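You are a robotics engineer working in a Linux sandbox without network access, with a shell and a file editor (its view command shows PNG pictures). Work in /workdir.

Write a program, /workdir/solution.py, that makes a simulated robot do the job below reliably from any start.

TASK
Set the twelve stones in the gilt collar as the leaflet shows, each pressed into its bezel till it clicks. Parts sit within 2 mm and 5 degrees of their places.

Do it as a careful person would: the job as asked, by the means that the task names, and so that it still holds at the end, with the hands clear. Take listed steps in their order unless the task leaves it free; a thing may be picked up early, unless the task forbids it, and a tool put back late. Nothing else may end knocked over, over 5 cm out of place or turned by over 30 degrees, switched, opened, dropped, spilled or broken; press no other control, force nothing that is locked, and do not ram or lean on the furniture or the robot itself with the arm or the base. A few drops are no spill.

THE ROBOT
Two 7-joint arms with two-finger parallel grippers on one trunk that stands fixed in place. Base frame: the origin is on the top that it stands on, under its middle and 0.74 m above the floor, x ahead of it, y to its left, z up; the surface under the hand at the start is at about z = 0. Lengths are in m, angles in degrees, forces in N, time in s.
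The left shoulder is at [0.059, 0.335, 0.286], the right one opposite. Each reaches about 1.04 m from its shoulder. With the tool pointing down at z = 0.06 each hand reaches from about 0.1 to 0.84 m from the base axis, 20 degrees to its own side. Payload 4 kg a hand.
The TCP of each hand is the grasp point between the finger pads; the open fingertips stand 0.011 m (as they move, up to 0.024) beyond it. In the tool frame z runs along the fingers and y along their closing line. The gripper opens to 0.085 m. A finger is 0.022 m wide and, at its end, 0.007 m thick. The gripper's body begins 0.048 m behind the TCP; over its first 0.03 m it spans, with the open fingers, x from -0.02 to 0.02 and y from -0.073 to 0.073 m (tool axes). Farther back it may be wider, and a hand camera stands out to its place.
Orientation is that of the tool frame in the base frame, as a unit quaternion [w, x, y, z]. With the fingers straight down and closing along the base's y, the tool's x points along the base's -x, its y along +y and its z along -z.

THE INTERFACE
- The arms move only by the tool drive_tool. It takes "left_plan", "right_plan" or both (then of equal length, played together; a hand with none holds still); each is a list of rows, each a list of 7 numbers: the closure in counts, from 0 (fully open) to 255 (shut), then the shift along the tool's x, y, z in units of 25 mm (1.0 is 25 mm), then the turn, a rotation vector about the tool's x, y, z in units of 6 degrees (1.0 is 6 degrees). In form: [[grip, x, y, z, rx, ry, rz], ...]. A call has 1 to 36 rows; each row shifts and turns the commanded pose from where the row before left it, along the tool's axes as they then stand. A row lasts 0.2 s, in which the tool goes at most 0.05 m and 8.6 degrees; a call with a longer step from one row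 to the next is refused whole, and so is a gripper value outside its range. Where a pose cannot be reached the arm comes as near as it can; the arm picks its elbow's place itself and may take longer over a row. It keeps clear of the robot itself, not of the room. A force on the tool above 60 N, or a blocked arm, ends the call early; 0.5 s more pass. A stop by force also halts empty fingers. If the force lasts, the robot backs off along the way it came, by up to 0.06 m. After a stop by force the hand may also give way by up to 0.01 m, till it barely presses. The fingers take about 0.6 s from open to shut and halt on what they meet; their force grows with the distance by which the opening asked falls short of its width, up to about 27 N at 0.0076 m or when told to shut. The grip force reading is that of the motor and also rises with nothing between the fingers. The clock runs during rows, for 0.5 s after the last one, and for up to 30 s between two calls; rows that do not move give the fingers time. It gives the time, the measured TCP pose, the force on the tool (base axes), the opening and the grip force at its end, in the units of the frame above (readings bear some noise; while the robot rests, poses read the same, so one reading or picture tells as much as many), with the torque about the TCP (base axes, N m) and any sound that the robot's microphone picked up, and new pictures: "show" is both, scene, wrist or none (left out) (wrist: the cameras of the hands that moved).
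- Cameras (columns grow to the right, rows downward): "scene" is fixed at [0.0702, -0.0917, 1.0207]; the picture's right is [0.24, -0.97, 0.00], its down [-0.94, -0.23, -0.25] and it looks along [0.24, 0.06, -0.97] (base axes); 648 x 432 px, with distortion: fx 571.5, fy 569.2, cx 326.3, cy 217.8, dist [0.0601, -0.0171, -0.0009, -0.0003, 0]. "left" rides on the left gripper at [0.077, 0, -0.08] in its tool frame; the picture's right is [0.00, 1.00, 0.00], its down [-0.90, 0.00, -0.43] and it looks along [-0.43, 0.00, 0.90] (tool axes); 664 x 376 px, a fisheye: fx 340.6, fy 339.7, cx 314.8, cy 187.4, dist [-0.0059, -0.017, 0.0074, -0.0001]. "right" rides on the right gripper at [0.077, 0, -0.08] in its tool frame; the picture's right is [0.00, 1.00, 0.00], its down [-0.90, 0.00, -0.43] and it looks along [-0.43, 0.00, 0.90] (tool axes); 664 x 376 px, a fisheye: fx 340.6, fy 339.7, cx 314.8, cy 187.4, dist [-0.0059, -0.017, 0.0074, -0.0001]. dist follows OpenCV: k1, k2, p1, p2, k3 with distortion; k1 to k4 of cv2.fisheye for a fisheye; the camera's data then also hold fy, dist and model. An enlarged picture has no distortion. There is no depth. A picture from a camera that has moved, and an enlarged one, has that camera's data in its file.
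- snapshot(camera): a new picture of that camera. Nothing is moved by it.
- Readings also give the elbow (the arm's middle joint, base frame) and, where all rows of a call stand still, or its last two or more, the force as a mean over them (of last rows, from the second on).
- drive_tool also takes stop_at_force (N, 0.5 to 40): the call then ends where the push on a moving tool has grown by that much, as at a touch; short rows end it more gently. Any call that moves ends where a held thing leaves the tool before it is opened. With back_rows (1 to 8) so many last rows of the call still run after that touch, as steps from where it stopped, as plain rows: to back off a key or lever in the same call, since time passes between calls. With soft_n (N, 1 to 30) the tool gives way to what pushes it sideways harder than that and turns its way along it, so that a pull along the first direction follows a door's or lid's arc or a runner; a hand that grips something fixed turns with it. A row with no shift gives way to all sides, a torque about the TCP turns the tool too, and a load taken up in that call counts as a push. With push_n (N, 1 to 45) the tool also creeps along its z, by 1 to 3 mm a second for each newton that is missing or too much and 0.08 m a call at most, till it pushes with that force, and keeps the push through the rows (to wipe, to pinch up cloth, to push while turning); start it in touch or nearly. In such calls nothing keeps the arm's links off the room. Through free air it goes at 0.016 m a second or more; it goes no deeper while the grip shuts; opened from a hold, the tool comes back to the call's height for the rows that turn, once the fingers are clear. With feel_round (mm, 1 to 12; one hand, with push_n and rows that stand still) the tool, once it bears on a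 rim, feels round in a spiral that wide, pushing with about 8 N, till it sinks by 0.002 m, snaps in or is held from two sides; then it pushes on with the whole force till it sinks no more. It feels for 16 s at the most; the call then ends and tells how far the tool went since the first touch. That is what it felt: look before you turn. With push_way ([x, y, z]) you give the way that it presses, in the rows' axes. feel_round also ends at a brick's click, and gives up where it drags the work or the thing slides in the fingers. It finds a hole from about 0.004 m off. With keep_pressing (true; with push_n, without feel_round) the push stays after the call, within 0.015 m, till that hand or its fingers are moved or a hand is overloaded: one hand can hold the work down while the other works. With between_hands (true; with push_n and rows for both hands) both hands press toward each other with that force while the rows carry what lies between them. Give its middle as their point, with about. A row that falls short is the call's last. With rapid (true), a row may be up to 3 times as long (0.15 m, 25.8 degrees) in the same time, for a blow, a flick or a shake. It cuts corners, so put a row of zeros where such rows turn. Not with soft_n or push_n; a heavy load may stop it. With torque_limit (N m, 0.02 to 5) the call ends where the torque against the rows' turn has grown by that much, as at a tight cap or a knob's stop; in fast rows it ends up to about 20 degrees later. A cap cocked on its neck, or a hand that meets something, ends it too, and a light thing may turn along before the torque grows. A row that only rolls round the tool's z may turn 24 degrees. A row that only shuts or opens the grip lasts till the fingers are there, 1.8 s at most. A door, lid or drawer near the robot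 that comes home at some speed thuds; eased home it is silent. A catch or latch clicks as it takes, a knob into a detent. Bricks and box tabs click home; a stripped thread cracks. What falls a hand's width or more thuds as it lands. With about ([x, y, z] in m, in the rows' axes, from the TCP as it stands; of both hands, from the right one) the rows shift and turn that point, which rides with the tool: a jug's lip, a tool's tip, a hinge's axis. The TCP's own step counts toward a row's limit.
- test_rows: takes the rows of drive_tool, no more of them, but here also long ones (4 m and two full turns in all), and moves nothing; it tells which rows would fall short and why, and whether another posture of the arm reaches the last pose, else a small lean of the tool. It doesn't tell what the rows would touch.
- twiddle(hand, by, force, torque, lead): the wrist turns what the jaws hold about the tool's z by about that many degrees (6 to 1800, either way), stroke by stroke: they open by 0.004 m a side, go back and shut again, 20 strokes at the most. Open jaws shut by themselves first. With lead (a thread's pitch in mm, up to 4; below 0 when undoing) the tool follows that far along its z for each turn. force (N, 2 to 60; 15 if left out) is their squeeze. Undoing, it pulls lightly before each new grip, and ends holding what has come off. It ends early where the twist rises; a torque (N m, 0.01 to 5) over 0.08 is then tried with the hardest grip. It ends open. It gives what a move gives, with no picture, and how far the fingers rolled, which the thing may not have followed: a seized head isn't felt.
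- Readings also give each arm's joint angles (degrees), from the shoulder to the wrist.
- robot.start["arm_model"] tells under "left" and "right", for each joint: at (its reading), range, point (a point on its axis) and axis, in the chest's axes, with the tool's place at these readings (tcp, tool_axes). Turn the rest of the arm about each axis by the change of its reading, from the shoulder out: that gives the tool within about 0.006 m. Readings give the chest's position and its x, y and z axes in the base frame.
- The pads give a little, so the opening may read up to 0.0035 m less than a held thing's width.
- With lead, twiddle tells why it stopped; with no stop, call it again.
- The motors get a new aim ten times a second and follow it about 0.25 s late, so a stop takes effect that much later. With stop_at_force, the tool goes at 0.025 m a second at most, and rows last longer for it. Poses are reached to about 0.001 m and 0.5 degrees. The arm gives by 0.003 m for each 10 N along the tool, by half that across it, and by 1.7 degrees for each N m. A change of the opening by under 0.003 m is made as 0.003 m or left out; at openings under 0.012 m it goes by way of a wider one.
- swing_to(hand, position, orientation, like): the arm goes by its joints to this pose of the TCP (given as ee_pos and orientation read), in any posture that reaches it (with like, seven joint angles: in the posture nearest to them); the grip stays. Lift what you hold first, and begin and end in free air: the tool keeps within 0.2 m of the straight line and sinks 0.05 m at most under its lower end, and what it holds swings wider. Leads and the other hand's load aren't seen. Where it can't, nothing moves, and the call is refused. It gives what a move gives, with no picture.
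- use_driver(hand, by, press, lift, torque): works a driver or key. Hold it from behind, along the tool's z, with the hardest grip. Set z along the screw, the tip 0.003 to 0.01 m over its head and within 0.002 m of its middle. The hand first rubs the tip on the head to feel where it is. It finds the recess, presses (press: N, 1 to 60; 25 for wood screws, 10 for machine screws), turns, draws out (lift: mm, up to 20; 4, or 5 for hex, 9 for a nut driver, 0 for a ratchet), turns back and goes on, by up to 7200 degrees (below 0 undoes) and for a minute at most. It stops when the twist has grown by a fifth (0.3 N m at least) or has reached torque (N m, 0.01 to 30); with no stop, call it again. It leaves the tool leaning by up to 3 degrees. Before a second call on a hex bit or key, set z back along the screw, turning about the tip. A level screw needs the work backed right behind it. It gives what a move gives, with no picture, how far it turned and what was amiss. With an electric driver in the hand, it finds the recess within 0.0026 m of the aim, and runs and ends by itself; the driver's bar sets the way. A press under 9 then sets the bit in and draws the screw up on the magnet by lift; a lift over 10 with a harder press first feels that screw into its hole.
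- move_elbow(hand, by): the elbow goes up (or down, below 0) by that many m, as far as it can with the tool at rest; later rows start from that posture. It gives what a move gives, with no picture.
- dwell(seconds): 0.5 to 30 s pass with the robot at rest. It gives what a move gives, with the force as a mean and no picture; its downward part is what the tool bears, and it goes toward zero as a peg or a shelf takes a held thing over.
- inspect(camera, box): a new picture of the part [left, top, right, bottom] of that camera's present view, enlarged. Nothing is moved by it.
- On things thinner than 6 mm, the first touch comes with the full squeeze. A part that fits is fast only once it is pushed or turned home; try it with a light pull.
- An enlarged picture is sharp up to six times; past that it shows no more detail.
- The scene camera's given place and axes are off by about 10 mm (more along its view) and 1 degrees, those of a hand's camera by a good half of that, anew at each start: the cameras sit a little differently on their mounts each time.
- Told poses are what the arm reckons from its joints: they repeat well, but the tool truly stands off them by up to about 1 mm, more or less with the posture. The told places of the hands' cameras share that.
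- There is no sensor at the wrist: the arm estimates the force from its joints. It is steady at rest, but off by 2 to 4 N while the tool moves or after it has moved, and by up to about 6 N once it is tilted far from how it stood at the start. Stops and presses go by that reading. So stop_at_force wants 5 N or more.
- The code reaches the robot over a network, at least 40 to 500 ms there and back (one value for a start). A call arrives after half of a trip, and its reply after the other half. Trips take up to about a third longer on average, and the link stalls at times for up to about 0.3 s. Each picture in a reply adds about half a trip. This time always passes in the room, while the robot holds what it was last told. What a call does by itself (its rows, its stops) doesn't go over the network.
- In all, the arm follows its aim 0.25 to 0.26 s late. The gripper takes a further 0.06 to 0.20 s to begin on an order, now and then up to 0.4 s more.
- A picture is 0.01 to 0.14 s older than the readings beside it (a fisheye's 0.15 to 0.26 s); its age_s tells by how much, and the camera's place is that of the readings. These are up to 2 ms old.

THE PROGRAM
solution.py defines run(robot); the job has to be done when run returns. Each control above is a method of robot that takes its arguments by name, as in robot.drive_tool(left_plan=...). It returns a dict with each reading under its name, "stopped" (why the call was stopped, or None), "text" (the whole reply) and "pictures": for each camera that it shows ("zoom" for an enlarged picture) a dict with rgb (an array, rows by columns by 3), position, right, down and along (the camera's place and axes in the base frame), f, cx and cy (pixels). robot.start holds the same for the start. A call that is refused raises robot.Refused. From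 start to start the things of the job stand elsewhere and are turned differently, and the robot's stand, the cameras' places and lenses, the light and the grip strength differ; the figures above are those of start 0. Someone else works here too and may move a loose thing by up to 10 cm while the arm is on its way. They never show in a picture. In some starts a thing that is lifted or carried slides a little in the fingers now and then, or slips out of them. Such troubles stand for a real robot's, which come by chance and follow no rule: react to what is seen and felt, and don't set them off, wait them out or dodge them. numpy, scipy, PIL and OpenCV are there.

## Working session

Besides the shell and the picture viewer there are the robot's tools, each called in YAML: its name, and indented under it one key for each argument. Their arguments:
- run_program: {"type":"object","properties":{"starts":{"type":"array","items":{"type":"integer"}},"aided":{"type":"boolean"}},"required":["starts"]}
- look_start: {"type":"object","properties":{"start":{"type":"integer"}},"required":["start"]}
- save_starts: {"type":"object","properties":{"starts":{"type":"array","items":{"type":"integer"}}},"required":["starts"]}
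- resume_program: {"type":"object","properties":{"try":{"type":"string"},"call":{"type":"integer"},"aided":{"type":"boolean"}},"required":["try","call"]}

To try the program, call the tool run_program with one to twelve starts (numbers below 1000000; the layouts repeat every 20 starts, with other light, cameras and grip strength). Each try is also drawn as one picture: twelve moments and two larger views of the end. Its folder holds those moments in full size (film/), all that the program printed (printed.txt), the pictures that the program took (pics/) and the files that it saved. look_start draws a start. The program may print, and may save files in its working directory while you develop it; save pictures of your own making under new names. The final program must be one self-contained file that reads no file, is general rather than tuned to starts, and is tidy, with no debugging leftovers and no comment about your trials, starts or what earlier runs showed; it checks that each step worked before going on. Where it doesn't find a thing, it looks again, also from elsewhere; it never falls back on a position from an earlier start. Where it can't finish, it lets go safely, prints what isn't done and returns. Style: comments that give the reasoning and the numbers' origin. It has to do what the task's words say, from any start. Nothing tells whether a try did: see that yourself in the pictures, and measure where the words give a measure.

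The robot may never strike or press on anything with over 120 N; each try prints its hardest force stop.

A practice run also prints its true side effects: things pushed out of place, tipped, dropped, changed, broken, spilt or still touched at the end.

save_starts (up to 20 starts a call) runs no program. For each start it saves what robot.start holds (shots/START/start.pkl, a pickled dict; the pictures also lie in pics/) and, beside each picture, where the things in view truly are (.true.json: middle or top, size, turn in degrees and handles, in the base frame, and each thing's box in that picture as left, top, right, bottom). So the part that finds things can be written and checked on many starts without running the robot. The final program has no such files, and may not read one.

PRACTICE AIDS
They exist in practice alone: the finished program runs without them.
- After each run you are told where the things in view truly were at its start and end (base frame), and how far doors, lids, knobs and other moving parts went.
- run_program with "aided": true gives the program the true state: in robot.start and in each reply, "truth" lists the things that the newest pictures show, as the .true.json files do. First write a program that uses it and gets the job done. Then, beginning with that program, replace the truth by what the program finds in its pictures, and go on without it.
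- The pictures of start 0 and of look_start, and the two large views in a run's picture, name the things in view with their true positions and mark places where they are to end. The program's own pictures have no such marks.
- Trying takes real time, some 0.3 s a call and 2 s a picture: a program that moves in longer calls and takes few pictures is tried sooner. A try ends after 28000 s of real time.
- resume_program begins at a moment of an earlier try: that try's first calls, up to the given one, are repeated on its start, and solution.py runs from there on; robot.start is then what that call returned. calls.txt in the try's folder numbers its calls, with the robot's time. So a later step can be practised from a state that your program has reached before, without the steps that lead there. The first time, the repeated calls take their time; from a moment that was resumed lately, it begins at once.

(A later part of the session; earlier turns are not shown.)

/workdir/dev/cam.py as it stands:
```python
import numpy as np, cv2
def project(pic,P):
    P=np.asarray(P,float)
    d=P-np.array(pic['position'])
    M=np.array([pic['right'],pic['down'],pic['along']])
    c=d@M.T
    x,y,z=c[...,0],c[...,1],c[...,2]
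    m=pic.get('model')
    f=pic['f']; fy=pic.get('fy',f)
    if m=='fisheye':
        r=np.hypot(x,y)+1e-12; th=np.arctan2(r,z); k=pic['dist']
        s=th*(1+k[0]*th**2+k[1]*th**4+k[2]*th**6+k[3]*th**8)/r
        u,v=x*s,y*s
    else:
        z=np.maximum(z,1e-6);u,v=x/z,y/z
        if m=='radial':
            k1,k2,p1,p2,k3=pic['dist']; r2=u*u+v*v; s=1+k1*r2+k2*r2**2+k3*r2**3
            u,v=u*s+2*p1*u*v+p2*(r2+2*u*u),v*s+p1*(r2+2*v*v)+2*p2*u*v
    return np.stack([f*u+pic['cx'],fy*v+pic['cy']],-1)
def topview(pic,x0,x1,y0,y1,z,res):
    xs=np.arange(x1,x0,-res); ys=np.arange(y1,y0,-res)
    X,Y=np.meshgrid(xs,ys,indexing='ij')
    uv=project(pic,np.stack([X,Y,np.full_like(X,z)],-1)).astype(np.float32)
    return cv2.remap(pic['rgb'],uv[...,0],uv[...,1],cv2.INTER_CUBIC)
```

```bash
cd /workdir; cat tmp/kin.py; echo -------; cat tmp/ba.py; echo ------; cat tmp/c.py
```

```text
import pickle,re,numpy as np
from scipy.spatial.transform import Rotation as Rot
np.set_printoptions(precision=1, suppress=True, linewidth=160)
d=pickle.load(open('/workdir/shots/0/start.pkl','rb'))
m=d['arm_model']['right']; at=np.radians(m['at']); pts=np.array(m['point'])+[0,0,0.2859]; ax=np.array(m['axis']); ax/=np.linalg.norm(ax,axis=1)[:,None]
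def fk(q):
    R=np.eye(3);t=np.zeros(3);P=[];A=[]
    for i in range(7):
        P.append(R@pts[i]+t);A.append(R@ax[i])
        r=Rot.from_rotvec(A[-1]*(q[i]-at[i])).as_matrix(); R=r@R; t=r@(t-P[-1])+P[-1]
    return R@(np.array(m['tcp'])+[0,0,0.2859])+t,R@np.array(m['tool_axes']).T,np.array(P),np.array(A)
def follow(q,p1,R1,W):
    p0,R0,_,_=fk(q); rv=Rot.from_matrix(R1@R0.T).as_rotvec()
    for s in np.linspace(0,1,40)[1:]:
        p,R,P,A=fk(q); J=np.vstack([np.cross(A,p-P).T,A.T])
        e=np.r_[p0+(p1-p0)*s-p,Rot.from_matrix(Rot.from_rotvec(rv*s).as_matrix()@R0@R.T).as_rotvec()]
        q=q+W*(J.T@np.linalg.solve((J*W)@J.T+1e-5*np.eye(6),e))
    return q
if __name__=='__main__':
  for f in ('004','005'):
    Q=[np.radians(eval(x)) for x in re.findall(r'move right.* q (\[[^\]]*\])',open(f'/workdir/runs/{f}_start0/printed.txt').read())]
    Q=[at]+Q
    for a,b in list(zip(Q,Q[1:]))[:32]:
        if abs(a-b).max()<0.05: continue
        p,R,P,_=fk(b); q=follow(a,p,R,np.ones(7)); print(np.degrees(b),np.degrees(q-b),((fk(q)[2][3]-P[3])*1000).round())
  for s in range(20):
    d=pickle.load(open(f'/workdir/shots/{s}/start.pkl','rb')); print(s,d['left_joint angles'],d['left_elbow'],d['right_joint angles'],d['right_elbow'])
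-------
import sys; sys.path.insert(0,'/workdir/dev')
from cam import *
import pickle
from scipy.spatial.transform import Rotation as Rot
from scipy.optimize import least_squares
from scipy.ndimage import map_coordinates, gaussian_filter
np.set_printoptions(precision=3, suppress=True, linewidth=160)
L=pickle.load(open('/workdir/runs/004_start0/log.pkl','rb'))
Z=[r['pictures']['zoom'] for t,r in L if t=='z']
def corr(pic,*ds):
    M=np.array([pic['right'],pic['down'],pic['along']]).T; p=np.array(pic['position'])
    for d in ds:
        p=p+M@d[:3]*1e-3; M=M@Rot.from_rotvec(d[3:]*1e-3*3).as_matrix()
    q=dict(pic); q['position']=p; q['right'],q['down'],q['along']=M.T; return q
G=dict(tu=-55,ru=-48,rv=35.4,bu=-29.8,bv=60.5,gu=-5.8,gv=75,w0u=-93,w1u=-84.4,w1v=39.6,w2u=-62.3,w2v=72.5,
  tr=15.5,rr=13,br=11,gr=9.5,wr=8,wall=1.0,foot=-0.5,z1=23,z0=19,zf=15,f0=-106,f1=105,fv=104.5,cx=333,cy=-10,ca=0,jv=0,ja=0)
K=list(G)
def model(g,cam,kinds):
    ca=np.radians(g['ca']); Rz=np.array([[np.cos(ca),-np.sin(ca),0],[np.sin(ca),np.cos(ca),0],[0,0,1]]); o=np.array([g['cx'],g['cy'],0])
    B=[(g['tu'],0,g['tr']),(g['w0u'],0,g['wr'])]+[(g[k+'u'],s*g[k+'v'],g[k[0]+'r']) for k in ('r','b','g','w1','w2') for s in (1,-1)]
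    c=(cam*1000-o)@Rz
    a=np.linspace(0,2*np.pi,36,endpoint=False); n=np.stack([np.cos(a),np.sin(a),0*a],1); t=np.stack([-np.sin(a),np.cos(a),0*a],1)
    P=[];N=[];T=[];V=[];KI=[]
    for u,v,r in B:
        C=np.array([u,v,0]); d=(C+[0,0,g['z1']]-c); sl=(n@d)/-d[2]   # >0 far side
        for kind,rad,z,pol,vis in ((1,r,g['z1'],1,sl>0.08),(2,r+g['wall'],g['z1'],-1,sl<-0.25),(3,r+g['foot'],g['z0'],-1,sl>0.08)):
            P.append(C+n*rad+[0,0,z]);N.append(n*pol);T.append(t);V.append(vis&(kind in kinds));KI.append(np.full(36,kind))
    ja=np.radians(g['ja']); J=np.array([[np.cos(ja),-np.sin(ja),0],[np.sin(ja),np.cos(ja),0],[0,0,1]])
    def line(a,b,nn,m=12):
        a=np.array(a+(g['zf'],));b=np.array(b+(g['zf'],));s=np.linspace(0,1,m)[:,None]
        P.append((a+(b-a)*s)@J.T+[0,g['jv'],0]);N.append(np.tile(nn+(0,),(m,1)));T.append(np.tile((b-a)/np.linalg.norm(b-a),(m,1)));V.append(np.full(m,0 in kinds));KI.append(np.zeros(m))
    for s in (1,-1):
        line((g['f0'],s*40),(g['f0'],s*100),(-1,0));line((g['f1'],s*40),(g['f1'],s*100),(1,0))
        line((30,s*g['fv']),(100,s*g['fv']),(0,s));line((-100,s*g['fv']),(-62,s*g['fv']),(0,s))
    P,N,T,V,KI=map(np.concatenate,(P,N,T,V,KI))
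    return (P@Rz.T+o)/1000,N@Rz.T,T@Rz.T,V,KI
gray=[gaussian_filter(np.log(p['rgb'].astype(float)[...,:2].mean(2)+20),0.8) for p in Z]
def unpack(x): return dict(zip(K,x[:len(K)])),x[len(K):len(K)+6],x[len(K)+6:].reshape(-1,6)
x=np.r_[[G[k] for k in K],np.zeros(6+6*len(Z))].astype(float)
x0=x.copy()
def measure(x,rng,kinds):
    g,h,D=unpack(x); out=[]
    for p,d,im in zip(Z,D,gray):
        q=corr(p,h,d); P,N,T,V,KI=model(g,q['position'],kinds)
        uv=project(q,P); tt=project(q,P+T*1e-4)-uv; nn=project(q,P+N*1e-4)-uv
        n=np.stack([-tt[:,1],tt[:,0]],1); n/=np.linalg.norm(n,axis=1)[:,None]; n*=np.sign((n*nn).sum(1))[:,None]
        ppm=np.median(np.linalg.norm(tt,axis=1))*10
        s=np.arange(-rng*ppm-1,rng*ppm+1.01,0.25)
        S=uv[:,None]+n[:,None]*s[None,:,None]
        pr=map_coordinates(im,[S[...,1],S[...,0]],order=1,cval=np.nan); gr=np.gradient(pr,0.25,axis=1)
        V&=np.isfinite(gr).all(1); gr=np.nan_to_num(gr); k=gr.argmax(1); V&=(k>1)&(k<len(s)-2)&(gr.max(1)>0.02)
        i=np.where(V)[0]; out.append((i,uv[i]+n[i]*s[k[i],None],n[i],ppm,KI[i]))
    return out
def res(x,M,free,prior=True):
    g,h,D=unpack(x); r=[]
    for p,d,(i,uv,n,ppm,ki) in zip(Z,D,M):
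        q=corr(p,h,d); P=model(g,q['position'],())[0][i]
        e=((project(q,P)-uv)*n).sum(1)/0.5
        r.append(np.sign(e)*np.sqrt(np.log1p(e*e))*.5 if free>0 else e)
    if not prior: return r
    w=np.full(len(K),0.1 if free>1 else 30.); 
    for k in ('cx','cy','ca'): w[K.index(k)]=0.3
    w[K.index('tu')]=30; w[K.index('zf')]=3
    return np.concatenate(r+[(x[:len(K)]-x0[:len(K)])*w,h/10,(D/[.5,.5,.5,.5,.5,.5]).ravel()])
for rng,kinds,free in [(6,(0,),0),(3,(0,),1),(2,(0,1,2),2),(1.2,(0,1,2,3),2),(.7,(0,1,2,3),2),(.5,(0,1,2,3),2)]:
    M=measure(x,rng,kinds)
    x=least_squares(res,x,args=(M,free),max_nfev=8,loss='soft_l1' if free==0 else 'linear',f_scale=3).x
    g,h,D=unpack(x); print({k:round(float(v),2) for k,v in g.items()},h)
    r=np.concatenate(res(x,M,0,False))*.5; ki=np.concatenate([m[4] for m in M]); print([(k,(ki==k).sum(),np.median(abs(r[ki==k])).round(2)) for k in kinds],flush=True)
print(D)
ims=[]
for j in (0,4,11,14,15,16):
    q=corr(Z[j],h,D[j]); P,N,T,V,KI=model(g,q['position'],(0,1,2,3)); im=Z[j]['rgb'][:,:,::-1].copy()
    for (u,v),k in zip(project(q,P[V]),KI[V]): cv2.circle(im,(int(u*16),int(v*16)),16,[(0,0,255),(255,0,0),(0,160,0),(255,0,255)][int(k)],-1,cv2.LINE_AA,4)
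    ims.append(im)
cv2.imwrite('/workdir/tmp/b.png',np.vstack([np.hstack(ims[i:i+3]) for i in (0,3)]))
pickle.dump((g,h,D),open('/workdir/tmp/ba.pkl','wb'))
------
from a import *
from scipy.optimize import least_squares
from scipy.ndimage import map_coordinates, gaussian_filter
np.set_printoptions(precision=3, suppress=True, linewidth=160)
L=pickle.load(open('/workdir/runs/005_start0/log.pkl','rb'))
V=[corr(r['pictures']['zoom'],H) for t,r in L if t in('pre','pre2')]
S=[((0.373,-0.195),0.0105),((0.328,-0.184),0.0075),((0.476,-0.336),0.0125)]
a=np.linspace(0,2*np.pi,96,endpoint=False); ring=np.stack([np.cos(a),np.sin(a),0*a],1)
th=np.linspace(0,2*np.pi,64,endpoint=False); N=np.stack([np.cos(th),np.sin(th)],1)
def surf(c,r,g):
    hc,dome,ch,pw=g
    prof=[(r-ch*1e-3,0),(r,abs(ch)*1e-3)]+[(r*np.cos(t)**pw,hc*1e-3+dome*r*np.sin(t)) for t in np.linspace(0,1.5,14)]
    return np.concatenate([ring*a+[0,0,z] for a,z in prof])+c
def outline(p,c,r,g):
    uv=project(p,surf(c,r,g)); return uv[(uv@N.T).argmax(0)]
x=np.array([10.5,0.5,0.1,1]+[0]*9+[0,0,0],float)
for rng in (12,8,5,3,3):
    M=[]
    for k,p in enumerate(V):
        j=k//2; c=np.r_[S[j][0],0]+x[4+3*j:7+3*j]*1e-3; uv=outline(p,c,S[j][1]+x[13+j]*1e-3,x[:4])
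        im=gaussian_filter(np.log(p['rgb']+12.),(1,1,0)); s=np.arange(-rng,rng+.1,.25); Q=uv[:,None]+N[:,None]*s[None,:,None]
        pr=np.stack([map_coordinates(im[...,i],[Q[...,1],Q[...,0]],order=1) for i in range(3)],-1); g=np.linalg.norm(np.gradient(pr,axis=1),axis=-1)
        M.append(uv+N*s[g.argmax(1)][:,None])
    def res(x):
        r=[]
        for k,p in enumerate(V):
            j=k//2; c=np.r_[S[j][0],0]+x[4+3*j:7+3*j]*1e-3
            r.append(((outline(p,c,S[j][1]+x[13+j]*1e-3,x[:4])-M[k])*N).sum(1))
        return np.concatenate(r+[x[6:13:3]*2,x[13:]*3])
    o=least_squares(res,x,loss='cauchy',f_scale=0.7,diff_step=None,x_scale=1); x=o.x; print(x,np.median(abs(o.fun)))
ims=[]
for k,p in enumerate(V):
    j=k//2; c=np.r_[S[j][0],0]+x[4+3*j:7+3*j]*1e-3; im=p['rgb'][:,:,::-1].copy()
    for u,v in outline(p,c,S[j][1]+x[13+j]*1e-3,x[:4]): cv2.circle(im,(int(u*16),int(v*16)),20,(0,255,0),-1,cv2.LINE_AA,4)
    ims.append(im[150:])
cv2.imwrite('/workdir/tmp/b.png',np.vstack([np.hstack(ims[i::2]) for i in (0,1)]))
```

View /workdir/tmp/b.png

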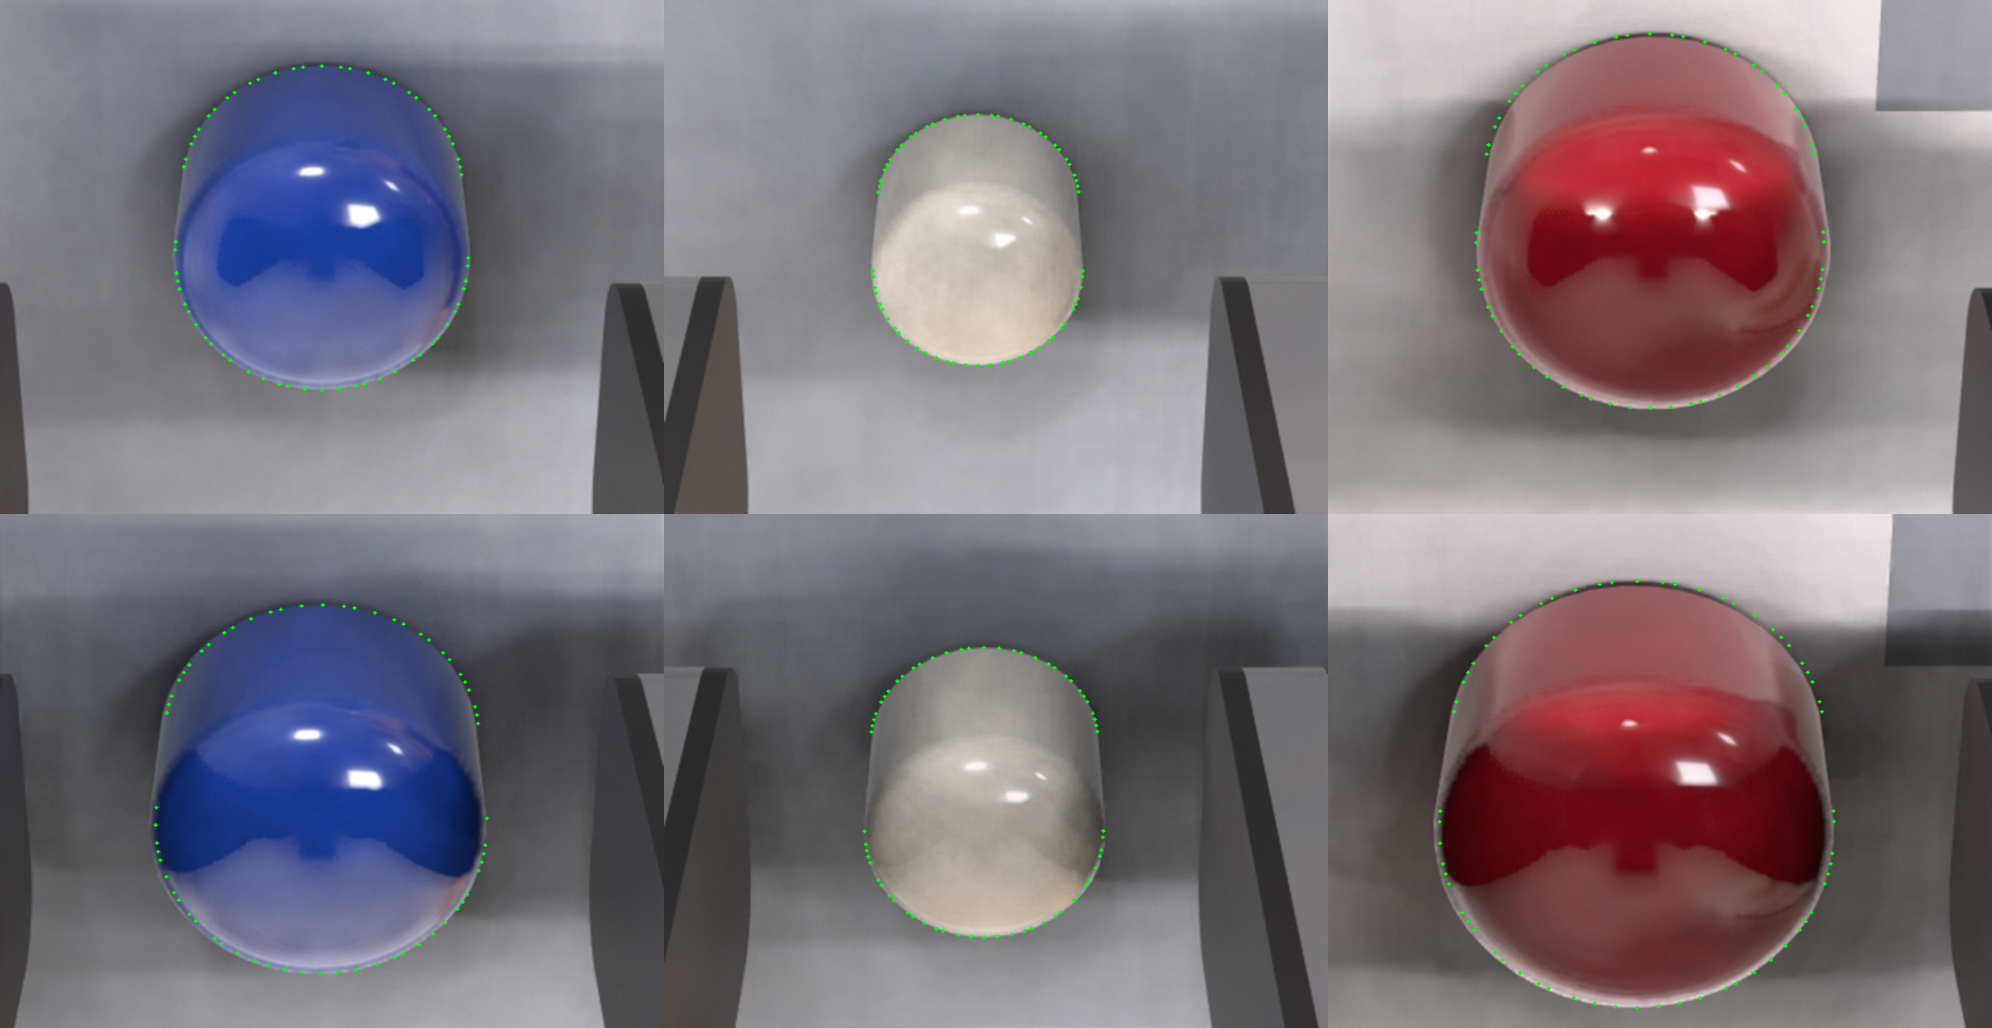

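View /workdir/tmp/m12.png

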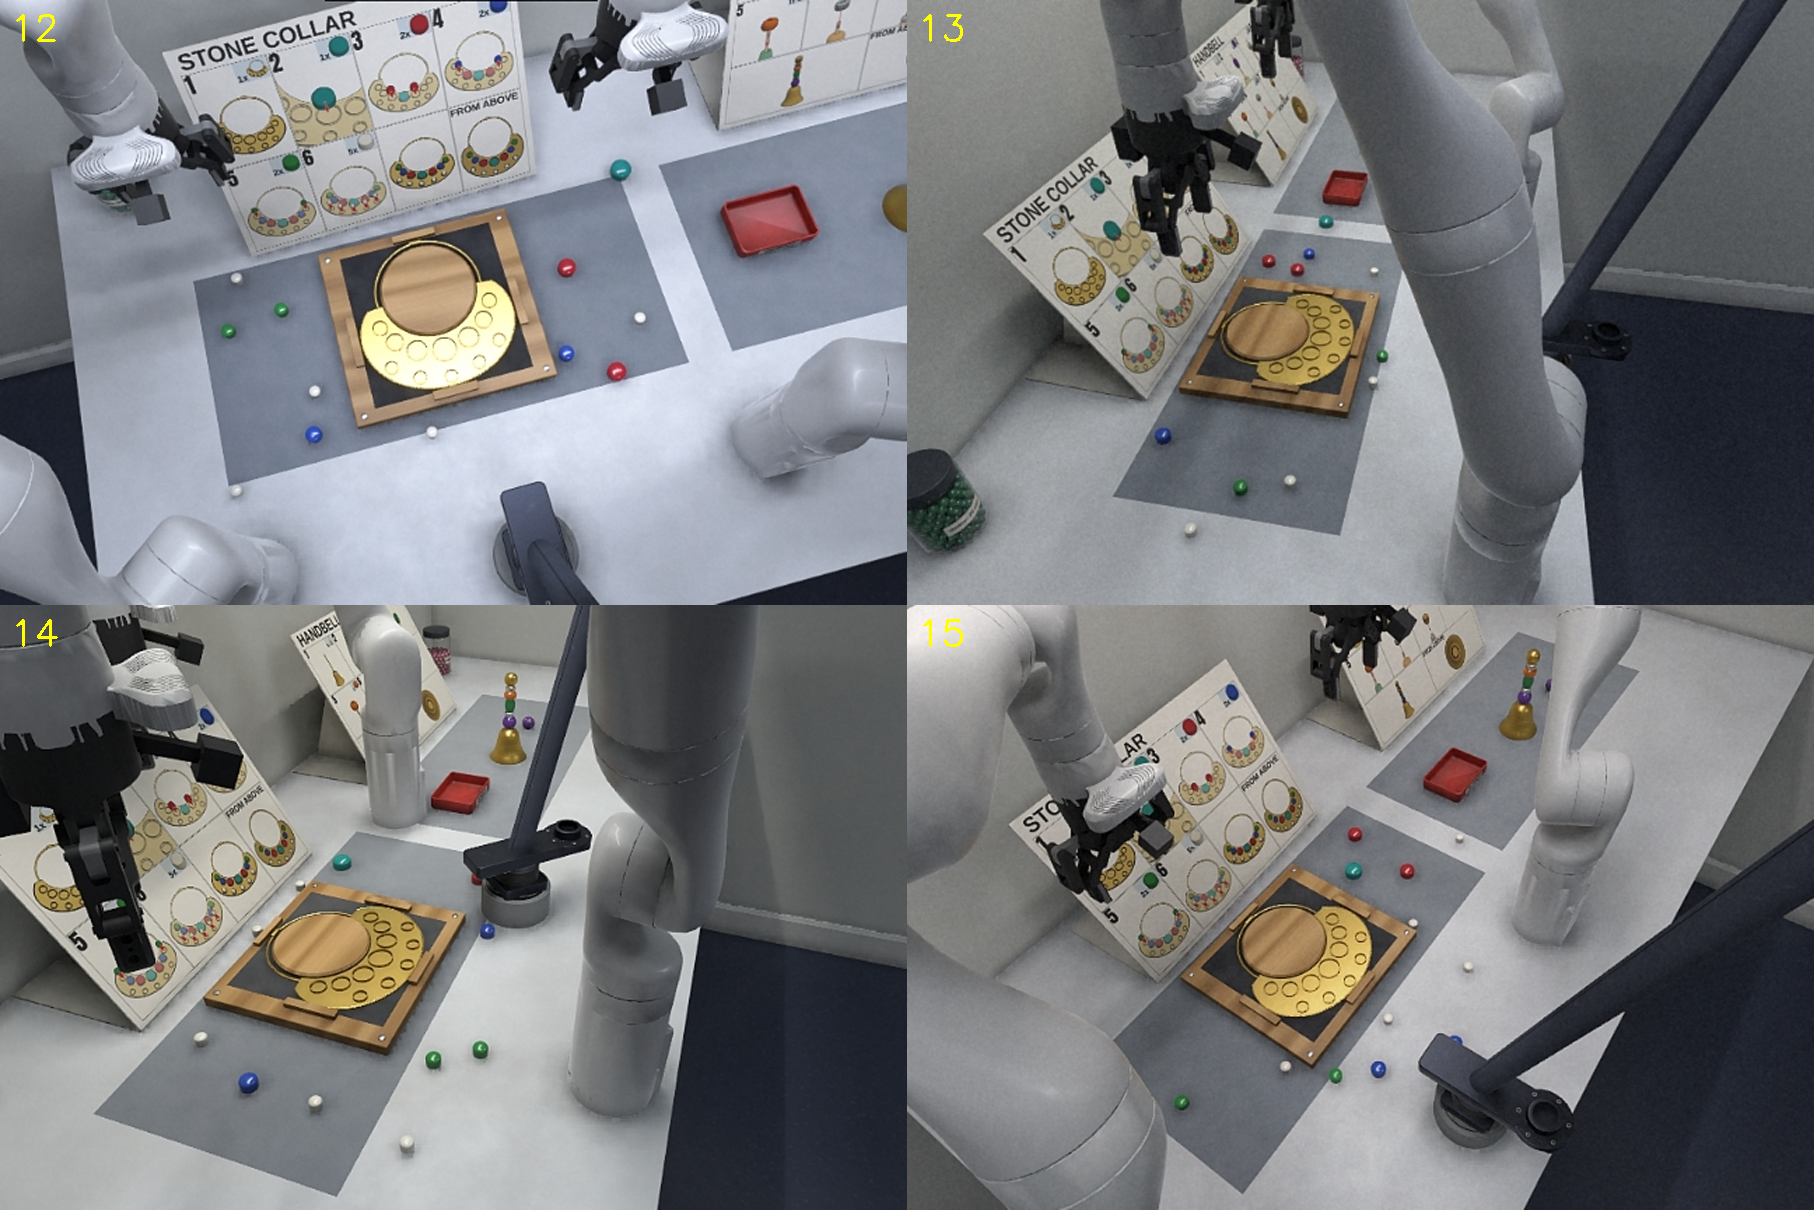

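```bash
cd /workdir; cat tools_mont.py; python3 -c "
import pickle,json
d=pickle.load(open('shots/0/start.pkl','rb'))
print(d.keys())
print(d['arm_model'])
for k,p in d['pictures'].items(): print(k,{a:b for a,b in p.items() if a!='rgb'})
"; ls shots/0/pics; python3 -c "
import json
for t in json.load(open('/workdir/shots/0/pics/000_scene.true.json')): print(t)
" | cut -c1-300; cat dev/e3.py
```

```text
import pickle,cv2,numpy as np
for g in range(0,20,4):
    ims=[]
    for s in range(g,g+4):
        d=pickle.load(open(f'shots/{s}/start.pkl','rb'))
        im=cv2.resize(d['pictures']['scene']['rgb'][:,:,::-1],None,fx=1.4,fy=1.4,interpolation=cv2.INTER_CUBIC)
        cv2.putText(im,str(s),(10,40),0,1.2,(0,255,255),2)
        ims.append(im)
    cv2.imwrite(f'tmp/m{g}.png',np.vstack([np.hstack(ims[:2]),np.hstack(ims[2:])]))
dict_keys(['stopped', 'text', 'time_s', 'left_ee_pos', 'left_orientation', 'left_ft_force', 'left_ft_torque', 'left_width', 'left_finger_force', 'left_joint angles', 'left_elbow', 'right_ee_pos', 'right_orientation', 'right_ft_force', 'right_ft_torque', 'right_width', 'right_finger_force', 'right_joint angles', 'right_elbow', 'chest position', 'chest axes', 'pictures', 'arm_model'])
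{'left': {'at': [-10.86, 13.86, -38.53, 95.8, 9.0, 73.45, 150.47], 'range': [[-175.0, 175.0], [-126.0, 126.0], [-175.0, 175.0], [2.0, 145.0], [-175.0, 175.0], [-117.0, 117.0], [-175.0, 175.0]], 'point': [[0.06, 0.33, -0.1283], [0.059, 0.3353, 0.0], [0.1073, 0.351, 0.2043], [0.1539, 0.3549, 0.4095], [0.3251, 0.2511, 0.3511], [0.4135, 0.2011, 0.321], [0.4135, 0.201, 0.1535]], 'axis': [[0.0, 0.0, -1.0], [-0.1883, 0.9821, 0.0], [0.2353, 0.0451, 0.9709], [0.4466, 0.8822, -0.1492], [0.835, -0.4709, -0.2846], [0.4914, 0.8709, 0.0008], [0.0007, 0.0005, -1.0]], 'slides': [False, False, False, False, False, False, False], 'tcp': [0.4136, 0.2011, 0.0115], 'tool_axes': [[-1.0, -0.0017, -0.0007], [-0.0017, 1.0, 0.0005], [0.0007, 0.0005, -1.0]]}, 'right': {'at': [-38.76, 40.16, -82.43, 92.56, 40.09, 83.1, 132.86], 'range': [[-175.0, 175.0], [-126.0, 126.0], [-175.0, 175.0], [2.0, 145.0], [-175.0, 175.0], [-117.0, 117.0], [-175.0, 175.0]], 'point': [[0.06, -0.33, -0.1283], [0.0566, -0.3342, 0.0], [0.1584, -0.4241, 0.1608], [0.261, -0.5054, 0.3257], [0.3986, -0.3501, 0.305], [0.4701, -0.273, 0.2924], [0.4701, -0.2727, 0.1249]], 'axis': [[0.0, 0.0, 1.0], [0.6261, 0.7797, 0.0], [-0.5028, 0.4038, -0.7643], [-0.5083, 0.5771, 0.6392], [-0.676, -0.7272, 0.119], [-0.7325, 0.6808, -0.0002], [-0.0009, -0.0006, 1.0]], 'slides': [False, False, False, False, False, False, False], 'tcp': [0.4702, -0.2726, -0.0171], 'tool_axes': [[-1.0, 0.0009, -0.0009], [0.0009, 1.0, 0.0006], [0.0009, 0.0006, -1.0]]}}
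scene {'position': array([ 0.0702, -0.0917,  1.0207]), 'right': array([ 0.2372, -0.9715,  0.    ]), 'down': array([-0.9416, -0.2299, -0.2461]), 'along': array([ 0.2391,  0.0584, -0.9692]), 'f': 571.5, 'cx': 326.3, 'cy': 217.8, 'fy': 569.2, 'dist': array([ 0.0601, -0.0171, -0.0009, -0.0003,  0.    ]), 'model': 'radial', 'age_s': 0.079}
right {'position': array([ 0.3933, -0.2723,  0.3493]), 'right': array([-4.e-04,  1.e+00,  6.e-04]), 'down': array([9.022e-01, 1.000e-04, 4.313e-01]), 'along': array([ 4.313e-01,  8.000e-04, -9.022e-01]), 'f': 340.6, 'cx': 314.8, 'cy': 187.4, 'fy': 339.7, 'dist': array([-0.0059, -0.017 ,  0.0074, -0.0001]), 'model': 'fisheye', 'age_s': 0.251}
left {'position': array([0.3362, 0.2014, 0.3767]), 'right': array([-2.8e-03,  1.0e+00,  3.0e-04]), 'down': array([0.9023, 0.0024, 0.4311]), 'along': array([ 0.4311,  0.0015, -0.9023]), 'f': 340.6, 'cx': 314.8, 'cy': 187.4, 'fy': 339.7, 'dist': array([-0.0059, -0.017 ,  0.0074, -0.0001]), 'model': 'fisheye', 'age_s': 0.191}
000_left.json
000_left.png
000_left.true.json
000_right.json
000_right.png
000_right.true.json
000_scene.json
000_scene.png
000_scene.true.json
time_s
things
BZ={'t':(-55,0),'r':(-47.51,-35.28),'b':(-28.87,-60.65),'w':(-61.76,-73.07),'w2':(-84.23,-39.91)}
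def short(r,h): return (r['time_s'],r[h+'_ee_pos'],r[h+'_ft_force'],r[h+'_width'],r[h+'_finger_force'],r['stopped'],[(k,v) for k,v in r.items() if 'sound' in k or 'hear' in k])
def run(robot):
    b=B(robot)
    b.move('left',[0.35,0.4,0.3],down())
    h='right'
    for name,xy,d,yaw,off in [('b',(0.373,-0.195),0.021,-45,0),('w',(0.328,-0.184),0.015,45,0.001),('r',(0.476,-0.336),0.025,-60,0.002)]:
        b.grip[h]=int((0.0852-d-0.016)/0.0852*255)
        b.move(h,[*xy,0.09],down(0))
        b.move(h,[*xy,0.05],down(0),step=0.02)
        b.insp(h,[260,160,370,270],'pre')
        b.move(h,[*xy,0.029],down(0),step=0.01)
        b.move(h,[*xy,0.029],down(0),step=0.01)
        b.insp(h,[260,180,370,290],'pre2')
        r=b.setgrip(h,255); print(short(r,h))
        b.insp(h,[260,180,370,290],'held')
        b.move(h,[*xy,0.075],down(0),step=0.02)
        T=np.array([0.33313+BZ[name][0]/1000+off,-0.00938+BZ[name][1]/1000])
        b.move(h,[*T,0.075],down(yaw))
        for i in range(3): b.move(h,[*T,0.056],down(yaw),step=0.01)
        b.insp(h,[235,140,395,300],'over')
        r=b.move(h,[*T,0.044],down(yaw),step=0.001,stop_at_force=6); print(short(r,h))
        b.insp(h,[235,140,395,300],'touch')
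        for n in (8,15,25,35,45):
            r=b.drive(h,[[255,0,0,0,0,0,0]]*10,push_n=n); print(n,short(r,h))
            if 'click' in r['text']: print(r['text']); break
        b.insp(h,[235,140,395,300],'pressed')
        b.setgrip(h,int((0.0852-d-0.008)/0.0852*255))
        r=b.move(h,[*T,0.08],down(yaw),step=0.01)
        r=b.snap(h); print([t for t in r['truth'] if 'stone' in t['name'] and t['centre'][2]>0.012 or 'collar' in t['name']])
    for p,R in [([0.17,-0.22,0.03],down(0)),([0.07,-0.068,0.03],down(0)),([0.07,-0.068,0.03],down(90)),([0.07,-0.068,0.03],down(-90))]:
        print(robot.test_rows(right_plan=b.rows(h,np.array(p),R,0.1,30)))
    b.save()
```

```bash
cd /workdir; python3 -c "
import json
for t in json.load(open('/workdir/shots/0/pics/000_scene.true.json'))['things']: print(t)
" | cut -c1-260
cat > dev/truth.py <<'E'
import json,glob,numpy as np
def things(s):
    out={}
    for c in ('scene','left','right'):
        for t in json.load(open(f'/workdir/shots/{s}/pics/000_{c}.true.json'))['things']:
            out.setdefault((t['name'],tuple(np.round(t.get('centre',t.get('top',[0,0,0])),3))),t)
    return list(out.values())
E
python3 - <<'E'
import sys; sys.path.insert(0,'/workdir/dev')
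from truth import *
import collections
print(collections.Counter(t['name'] for s in range(20) for t in things(s)))
E
```

```text
{'name': 'teal stone', 'centre': [0.297, -0.332, 0.009], 'size': [0.03, 0.03, 0.018], 'yaw': -15.0, 'tilt': 0, 'foot_top_z': [0.0, 0.018], 'box': [477, 262, 495, 279]}
{'name': 'red stone', 'centre': [0.476, -0.336, 0.009], 'size': [0.025, 0.025, 0.017], 'yaw': -23.0, 'tilt': 0, 'foot_top_z': [0.0, 0.017], 'box': [497, 173, 513, 187]}
{'name': 'blue stone', 'centre': [0.169, 0.156, 0.008], 'size': [0.021, 0.021, 0.016], 'yaw': 24.0, 'tilt': 0, 'foot_top_z': [0.0, 0.016], 'box': [202, 269, 215, 281]}
{'name': 'green stone', 'centre': [0.323, 0.287, 0.008], 'size': [0.018, 0.018, 0.015], 'yaw': 3.0, 'tilt': 0, 'foot_top_z': [0.0, 0.015], 'box': [159, 176, 170, 186]}
{'name': 'red stone', 'centre': [0.185, -0.155, 0.009], 'size': [0.025, 0.025, 0.017], 'yaw': 129.0, 'tilt': 0, 'foot_top_z': [0.0, 0.017], 'box': [370, 300, 384, 315]}
{'name': 'blue stone', 'centre': [0.373, -0.195, 0.008], 'size': [0.021, 0.021, 0.016], 'yaw': 179.0, 'tilt': 0, 'foot_top_z': [0.0, 0.016], 'box': [414, 208, 426, 220]}
{'name': 'green stone', 'centre': [0.305, 0.164, 0.008], 'size': [0.018, 0.018, 0.015], 'yaw': -36.0, 'tilt': 0, 'foot_top_z': [0.0, 0.015], 'box': [219, 199, 230, 210]}
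{'name': 'white stone', 'centre': [0.24, 0.247, 0.007], 'size': [0.015, 0.015, 0.014], 'yaw': 58.0, 'tilt': 0, 'foot_top_z': [0.0, 0.014], 'box': [167, 223, 177, 231]}
{'name': 'white stone', 'centre': [0.498, 0.165, 0.007], 'size': [0.015, 0.015, 0.014], 'yaw': -138.0, 'tilt': 0, 'foot_top_z': [0.0, 0.014], 'box': [248, 107, 257, 117]}
{'name': 'white stone', 'centre': [0.328, -0.184, 0.007], 'size': [0.015, 0.015, 0.014], 'yaw': -151.0, 'tilt': 0, 'foot_top_z': [0.0, 0.014], 'box': [405, 231, 414, 240]}
{'name': 'white stone', 'centre': [0.177, -0.291, 0.007], 'size': [0.015, 0.015, 0.014], 'yaw': 1.0, 'tilt': 0, 'foot_top_z': [0.0, 0.014], 'box': [447, 326, 457, 335]}
{'name': 'white stone', 'centre': [0.471, 0.119, 0.007], 'size': [0.015, 0.015, 0.014], 'yaw': -5.0, 'tilt': 0, 'foot_top_z': [0.0, 0.014], 'box': [267, 126, 275, 134]}
{'name': 'leaflet', 'centre': [0.598, -0.094, 0.133], 'size': [0.42, 0.193, 0.265], 'yaw': -91.0, 'tilt': 0, 'foot_top_z': [0.0, 0.265], 'box': [277, -1, 553, 165]}
{'name': 'scrap tray', 'centre': [0.34, -0.49, 0.012], 'size': [0.11, 0.08, 0.024], 'yaw': -90.0, 'tilt': 0, 'foot_top_z': [0.0, 0.024], 'box': [544, 240, 617, 297]}
{'name': 'green bead stock jar', 'centre': [0.63, 0.37, 0.054], 'size': [0.07, 0.07, 0.108], 'yaw': -94.0, 'tilt': 0, 'foot_top_z': [0.0, 0.108]}
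{'name': 'gilt collar', 'centre': [0.333, -0.01, 0.019], 'size': [0.21, 0.213, 0.008], 'yaw': -90.0, 'tilt': 0, 'foot_top_z': [0.015, 0.023], 'box': [259, 156, 372, 267]}
Counter({'white stone': 100, 'blue stone': 40, 'green stone': 40, 'red stone': 39, 'teal stone': 20, 'leaflet': 20, 'gilt collar': 20, 'green bead stock jar': 17, 'scrap tray': 15, 'brass finial': 2, 'orange faceted bead': 1})
```

```bash
cd /workdir; python3 - <<'E'
import sys; sys.path.insert(0,'/workdir/dev')
from truth import *
np.set_printoptions(precision=3,suppress=True)
for s in range(20):
    T=things(s); c=[t for t in T if t['name']=='gilt collar'][0]; l=[t for t in T if t['name']=='leaflet'][0]
    a=np.radians(c['yaw']+90); R=np.array([[np.cos(a),-np.sin(a)],[np.sin(a),np.cos(a)]]); o=np.array(c['centre'][:2])
    la=np.radians(l['yaw']+90); LR=np.array([[np.cos(la),-np.sin(la)],[np.sin(la),np.cos(la)]]); lo=np.array(l['centre'][:2])
    print(s,o,round(np.degrees(a)),'leaf',(lo-o)@R,l['yaw']-c['yaw'],l['size'])
    S=[t for t in T if 'stone' in t['name']]
    for t in S:
        p=np.array(t['centre'][:2]); u=(p-o)@R; r=t['size'][0]/2
        q=np.abs(u)-[0.125,0.1335]; gb=np.linalg.norm(np.maximum(q,0))-r
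        w=(p-lo)@LR; q=np.abs(w)-[0.0935,0.21]; gl=np.linalg.norm(np.maximum(q,0))-r
        gs=min(np.linalg.norm(p-np.array(k['centre'][:2]))-r-k['size'][0]/2 for k in S if k is not t)
        gt=np.linalg.norm(p)-0.049-r
        gh=min(np.linalg.norm(p-[0.06,0.33]),np.linalg.norm(p-[0.06,-0.33]))
        if min(gb,gl)<0.012 or gs<0.01 or gt<0.07 or gh<0.15: print('    ',t['name'],p,u,'board %.3f leaf %.3f stone %.3f trunk %.3f sh %.3f'%(gb,gl,gs,gt,gh))
E
```

```text
0 [ 0.333 -0.01 ] 0 leaf [ 0.265 -0.084] -1.0 [0.42, 0.193, 0.265]
     white stone [ 0.177 -0.291] [-0.156 -0.281] board 0.143 leaf 0.316 stone 0.104 trunk 0.284 sh 0.123
     white stone [0.471 0.119] [0.138 0.129] board 0.005 leaf 0.030 stone 0.038 trunk 0.429 sh 0.462
1 [ 0.283 -0.01 ] 0 leaf [0.267 0.073] -1.0 [0.42, 0.193, 0.265]
     blue stone [ 0.07  -0.068] [-0.213 -0.058] board 0.077 leaf 0.374 stone 0.053 trunk 0.038 sh 0.262
     white stone [0.154 0.271] [-0.129  0.281] board 0.140 leaf 0.299 stone 0.117 trunk 0.255 sh 0.111
2 [0.383 0.09 ] 0 leaf [ 0.238 -0.068] 0.0 [0.42, 0.193, 0.265]
     green stone [0.159 0.298] [-0.224  0.208] board 0.115 leaf 0.365 stone 0.031 trunk 0.280 sh 0.104
     green stone [0.152 0.25 ] [-0.231  0.16 ] board 0.100 leaf 0.367 stone 0.031 trunk 0.235 sh 0.122
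3 [ 0.333 -0.06 ] 0 leaf [0.261 0.   ] 0.0 [0.42, 0.193, 0.265]
     blue stone [ 0.475 -0.167] [ 0.142 -0.107] board 0.006 leaf 0.015 stone 0.057 trunk 0.444 sh 0.446
     white stone [ 0.114 -0.047] [-0.219  0.013] board 0.087 leaf 0.379 stone 0.123 trunk 0.067 sh 0.288
     white stone [ 0.159 -0.269] [-0.174 -0.209] board 0.083 leaf 0.334 stone 0.063 trunk 0.256 sh 0.116
4 [ 0.283 -0.01 ] 0 leaf [0.261 0.   ] 0.0 [0.42, 0.193, 0.265]
     teal stone [0.105 0.006] [-0.178  0.016] board 0.038 leaf 0.331 stone 0.050 trunk 0.041 sh 0.327
     red stone [ 0.086 -0.096] [-0.197 -0.086] board 0.059 leaf 0.352 stone 0.076 trunk 0.067 sh 0.235
     blue stone [ 0.419 -0.046] [ 0.136 -0.036] board 0.001 leaf 0.021 stone 0.066 trunk 0.362 sh 0.458
     green stone [0.418 0.039] [0.135 0.049] board 0.001 leaf 0.024 stone 0.066 trunk 0.362 sh 0.461
     white stone [0.139 0.07 ] [-0.144  0.08 ] board 0.011 leaf 0.304 stone 0.050 trunk 0.099 sh 0.272
5 [ 0.383 -0.01 ] 0 leaf [ 0.263 -0.081] -2.0 [0.42, 0.193, 0.265]
     white stone [0.105 0.045] [-0.278  0.055] board 0.146 leaf 0.444 stone 0.074 trunk 0.058 sh 0.289
6 [ 0.383 -0.06 ] 0 leaf [0.261 0.   ] 0.0 [0.42, 0.193, 0.265]
7 [ 0.383 -0.01 ] 0 leaf [0.267 0.087] -1.0 [0.42, 0.193, 0.265]
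8 [ 0.383 -0.01 ] 0 leaf [0.263 0.03 ] -1.0 [0.42, 0.193, 0.265]
     teal stone [ 0.141 -0.264] [-0.242 -0.254] board 0.153 leaf 0.400 stone 0.142 trunk 0.235 sh 0.104
     green stone [ 0.239 -0.13 ] [-0.144 -0.12 ] board 0.010 leaf 0.302 stone 0.075 trunk 0.214 sh 0.268
     white stone [ 0.325 -0.162] [-0.058 -0.152] board 0.011 leaf 0.217 stone 0.075 trunk 0.307 sh 0.314
9 [ 0.383 -0.06 ] 0 leaf [ 0.258 -0.037] -1.0 [0.42, 0.193, 0.265]
     white stone [ 0.175 -0.28 ] [-0.208 -0.22 ] board 0.112 leaf 0.362 stone 0.070 trunk 0.274 sh 0.125
10 [0.333 0.04 ] 0 leaf [0.239 0.067] 3.0 [0.42, 0.193, 0.265]
     teal stone [ 0.13  -0.032] [-0.203 -0.072] board 0.063 leaf 0.340 stone 0.103 trunk 0.070 sh 0.306
11 [ 0.283 -0.01 ] 0 leaf [0.261 0.   ] 0.0 [0.42, 0.193, 0.265]
     red stone [0.121 0.009] [-0.162  0.019] board 0.024 leaf 0.317 stone 0.156 trunk 0.060 sh 0.327
     blue stone [ 0.159 -0.295] [-0.124 -0.285] board 0.141 leaf 0.290 stone 0.072 trunk 0.276 sh 0.105
     green stone [0.172 0.25 ] [-0.111  0.26 ] board 0.118 leaf 0.274 stone 0.038 trunk 0.245 sh 0.138
     white stone [ 0.425 -0.021] [ 0.142 -0.011] board 0.010 leaf 0.018 stone 0.209 trunk 0.369 sh 0.478
     white stone [0.118 0.248] [-0.165  0.258] board 0.123 leaf 0.328 stone 0.038 trunk 0.218 sh 0.100
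12 [0.333 0.04 ] 0 leaf [0.255 0.018] 3.0 [0.42, 0.193, 0.265]
     blue stone [ 0.233 -0.116] [-0.1   -0.156] board 0.012 leaf 0.260 stone 0.046 trunk 0.201 sh 0.275
     white stone [0.171 0.339] [-0.162  0.299] board 0.162 leaf 0.314 stone 0.099 trunk 0.323 sh 0.111
13 [ 0.383 -0.01 ] 0 leaf [ 0.251 -0.056] -2.0 [0.42, 0.193, 0.265]
     white stone [ 0.136 -0.217] [-0.247 -0.207] board 0.135 leaf 0.391 stone 0.127 trunk 0.200 sh 0.136
14 [0.264 0.005] -45 leaf [ 0.265 -0.011] 1.0 [0.42, 0.193, 0.265]
     red stone [ 0.017 -0.085] [-0.111 -0.238] board 0.092 leaf 0.274 stone 0.110 trunk 0.025 sh 0.249
     blue stone [0.065 0.039] [-0.165 -0.117] board 0.029 leaf 0.328 stone 0.110 trunk 0.016 sh 0.291
     green stone [0.171 0.231] [-0.226  0.094] board 0.092 leaf 0.386 stone 0.038 trunk 0.229 sh 0.149
     white stone [ 0.273 -0.183] [ 0.139 -0.127] board 0.007 leaf 0.027 stone 0.061 trunk 0.272 sh 0.259
     white stone [ 0.356 -0.101] [ 0.14 -0.01] board 0.008 leaf 0.024 stone 0.102 trunk 0.314 sh 0.374
15 [ 0.333 -0.06 ] 0 leaf [ 0.254 -0.047] 2.0 [0.42, 0.193, 0.265]
     blue stone [ 0.064 -0.067] [-0.269 -0.007] board 0.134 leaf 0.417 stone 0.082 trunk 0.033 sh 0.263
     white stone [ 0.222 -0.206] [-0.111 -0.146] board 0.005 leaf 0.267 stone 0.091 trunk 0.246 sh 0.204
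16 [ 0.383 -0.01 ] 0 leaf [0.255 0.029] 0.0 [0.42, 0.193, 0.265]
     white stone [0.167 0.272] [-0.216  0.282] board 0.167 leaf 0.372 stone 0.129 trunk 0.263 sh 0.122
17 [0.283 0.04 ] 0 leaf [ 0.251 -0.006] 1.0 [0.42, 0.193, 0.265]
     red stone [0.118 0.2  ] [-0.165  0.16 ] board 0.035 leaf 0.307 stone 0.027 trunk 0.171 sh 0.142
     white stone [0.103 0.245] [-0.18   0.205] board 0.083 leaf 0.326 stone 0.027 trunk 0.209 sh 0.095
     white stone [ 0.113 -0.238] [-0.17  -0.278] board 0.144 leaf 0.329 stone 0.089 trunk 0.207 sh 0.106
18 [0.383 0.09 ] 0 leaf [0.255 0.019] 3.0 [0.42, 0.193, 0.265]
     white stone [0.139 0.298] [-0.244  0.208] board 0.133 leaf 0.387 stone 0.059 trunk 0.272 sh 0.085
     white stone [0.165 0.367] [-0.218  0.277] board 0.164 leaf 0.365 stone 0.059 trunk 0.346 sh 0.111
19 [ 0.383 -0.01 ] 0 leaf [ 0.259 -0.018] -3.0 [0.42, 0.193, 0.265]
```

```bash
cd /workdir; python3 - <<'E'
import pickle,cv2,numpy as np
L=pickle.load(open('runs/005_start0/log.pkl','rb'))
ims=[r['pictures']['zoom']['rgb'][:,:,::-1] for t,r in L if t in('held','over','pressed')]
cv2.imwrite('tmp/a.png',cv2.resize(np.vstack([np.hstack(ims[i:i+3]) for i in (0,3,6)]),None,fx=.75,fy=.75,interpolation=cv2.INTER_AREA))
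L=pickle.load(open('runs/004_start0/log.pkl','rb'))
Z=[r['pictures']['zoom'] for t,r in L if t=='z']
ims=[Z[j]['rgb'][:,:,::-1] for j in (0,4,11,14,15,16)]
cv2.imwrite('tmp/b.png',np.vstack([np.hstack(ims[i:i+3]) for i in (0,3)]))
print({k:v for k,v in Z[0].items() if k!='rgb'})
E
cat dev/e2.py; cat tmp/a.py
```

```text
{'position': array([ 0.3306, -0.0092,  0.3203]), 'right': array([-2.0e-04,  1.0e+00, -6.1e-03]), 'down': array([1.00e+00, 2.00e-04, 1.05e-02]), 'along': array([ 0.0105, -0.0061, -0.9999]), 'f': 544.0, 'cx': 331.4, 'cy': 332.8, 'age_s': 0.226}
CAM=np.array([0.077,0,-0.08])
def lookat(target,dist,yaw,pitch):
    R=down(yaw,pitch); al=R@np.array([-0.431,0,0.902])
    return np.array(target)-al*dist-R@CAM,R
def run(robot):
    b=B(robot)
    b.move('left',[0.35,0.4,0.3],down())
    h='right'
    C=np.array([0.333,-0.01,0.02])
    for yaw,pitch,dist,off in [(0,25,0.30,0),(0,0,0.3,0),(45,10,0.28,0),(90,25,0.28,0),(90,0,0.25,0),(135,10,0.28,0),(180,15,0.28,0),(90,10,0.3,0),(0,10,0.3,0),(-45,10,0.28,0),(-70,10,0.28,0)]:
        p,R=lookat(C,dist,yaw,pitch)
        b.move(h,p,R)
        b.drive(h,[[0,0,0,0,0,0,0]]*2)
        b.keep(b.last,'state')
        b.snap(h,'full')
        b.insp(h,[315-170,187-170,315+170,187+170],'z')
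    for yaw,pitch,dist,t in [(0,25,0.17,(0.27,-0.01)),(0,25,0.17,(0.29,0.05)),(0,25,0.17,(0.29,-0.07)),(0,-15,0.17,(0.27,-0.01)),(90,-15,0.17,(0.29,-0.07)),(90,25,0.17,(0.29,-0.07)),(90,25,0.17,(0.29,0.05))]:
        p,R=lookat([t[0],t[1],0.02],dist,yaw,pitch)
        b.move(h,p,R)
        b.drive(h,[[0,0,0,0,0,0,0]]*2)
        b.keep(b.last,'state')
        b.snap(h,'full')
        b.insp(h,[315-100,187-100,315+100,187+100],'z')
    b.move(h,[0.3,-0.1,0.1],down(0))
    b.setgrip(h,255)
    for name,x,y in [('mat',0.26,-0.2),('table',0.17,-0.22),('frame',0.25,-0.13),('plate',0.255,-0.035),('disc',0.36,-0.01),('white',0.328,-0.184),('blue',0.373,-0.195),('red',0.185,-0.155),('teal',0.297,-0.332)]:
        b.move(h,[x,y,0.075],down(0))
        r=b.move(h,[x,y,0.015],down(0),step=0.002,stop_at_force=6)
        print(name,r[h+'_ee_pos'],r[h+'_ft_force'],r['stopped']); 
        if name=='mat': print(r['text'])
        b.move(h,[x,y,0.075],down(0))
    b.save()
import sys; sys.path.insert(0,'/workdir/dev')
from cam import *
import pickle
from scipy.spatial.transform import Rotation as Rot
L=pickle.load(open('/workdir/runs/006_start0/log.pkl','rb'))
H=pickle.load(open('/workdir/tmp/ba.pkl','rb'))[1]
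def corr(pic,*ds):
    M=np.array([pic['right'],pic['down'],pic['along']]).T; p=np.array(pic['position'])
    for d in ds:
        p=p+M@d[:3]*1e-3; M=M@Rot.from_rotvec(d[3:]*1e-3*3).as_matrix()
    q=dict(pic); q['position']=p; q['right'],q['down'],q['along']=M.T; return q
Z=[corr(r['pictures']['zoom'],H) for t,r in L if t=='z']
if __name__=='__main__':
  ims=[p['rgb'][:,:,::-1] for p in Z]
  cv2.imwrite('/workdir/tmp/a.png',np.vstack([np.hstack([cv2.resize(i,(500,500),interpolation=cv2.INTER_AREA) for i in ims[k:k+4]]) for k in (0,4)]))
  # gripper: rectify on the plane through the left tool's axis that faces the camera
  out=[]
  for (t,s),(t2,r) in zip(L,L[1:]):
    if t2=='g':
        p=corr(r['pictures']['zoom'],H); c=np.array(s['left_ee_pos'])
        X,Zz=np.meshgrid(np.arange(-0.12,0.12,0.0005),np.arange(0.34,-0.04,-0.0005))
        uv=project(p,c+np.stack([X,0*X,Zz],-1)).astype(np.float32)
        im=cv2.remap(p['rgb'][:,:,::-1],uv[...,0],uv[...,1],cv2.INTER_CUBIC)
        im=(255*(im/255.)**0.6).astype(np.uint8)
        for k in range(0,760,40): cv2.line(im,(0,k),(480,k),(0,0,255),1); cv2.putText(im,str(340-k//2),(0,k-2),0,0.4,(255,0,0))
        for k in range(0,480,40): cv2.line(im,(k,0),(k,760),(0,0,255),1); cv2.putText(im,str(k//2-120),(k,755),0,0.4,(255,0,0))
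        out.append(im)
  cv2.imwrite('/workdir/tmp/b.png',np.hstack(out))
```

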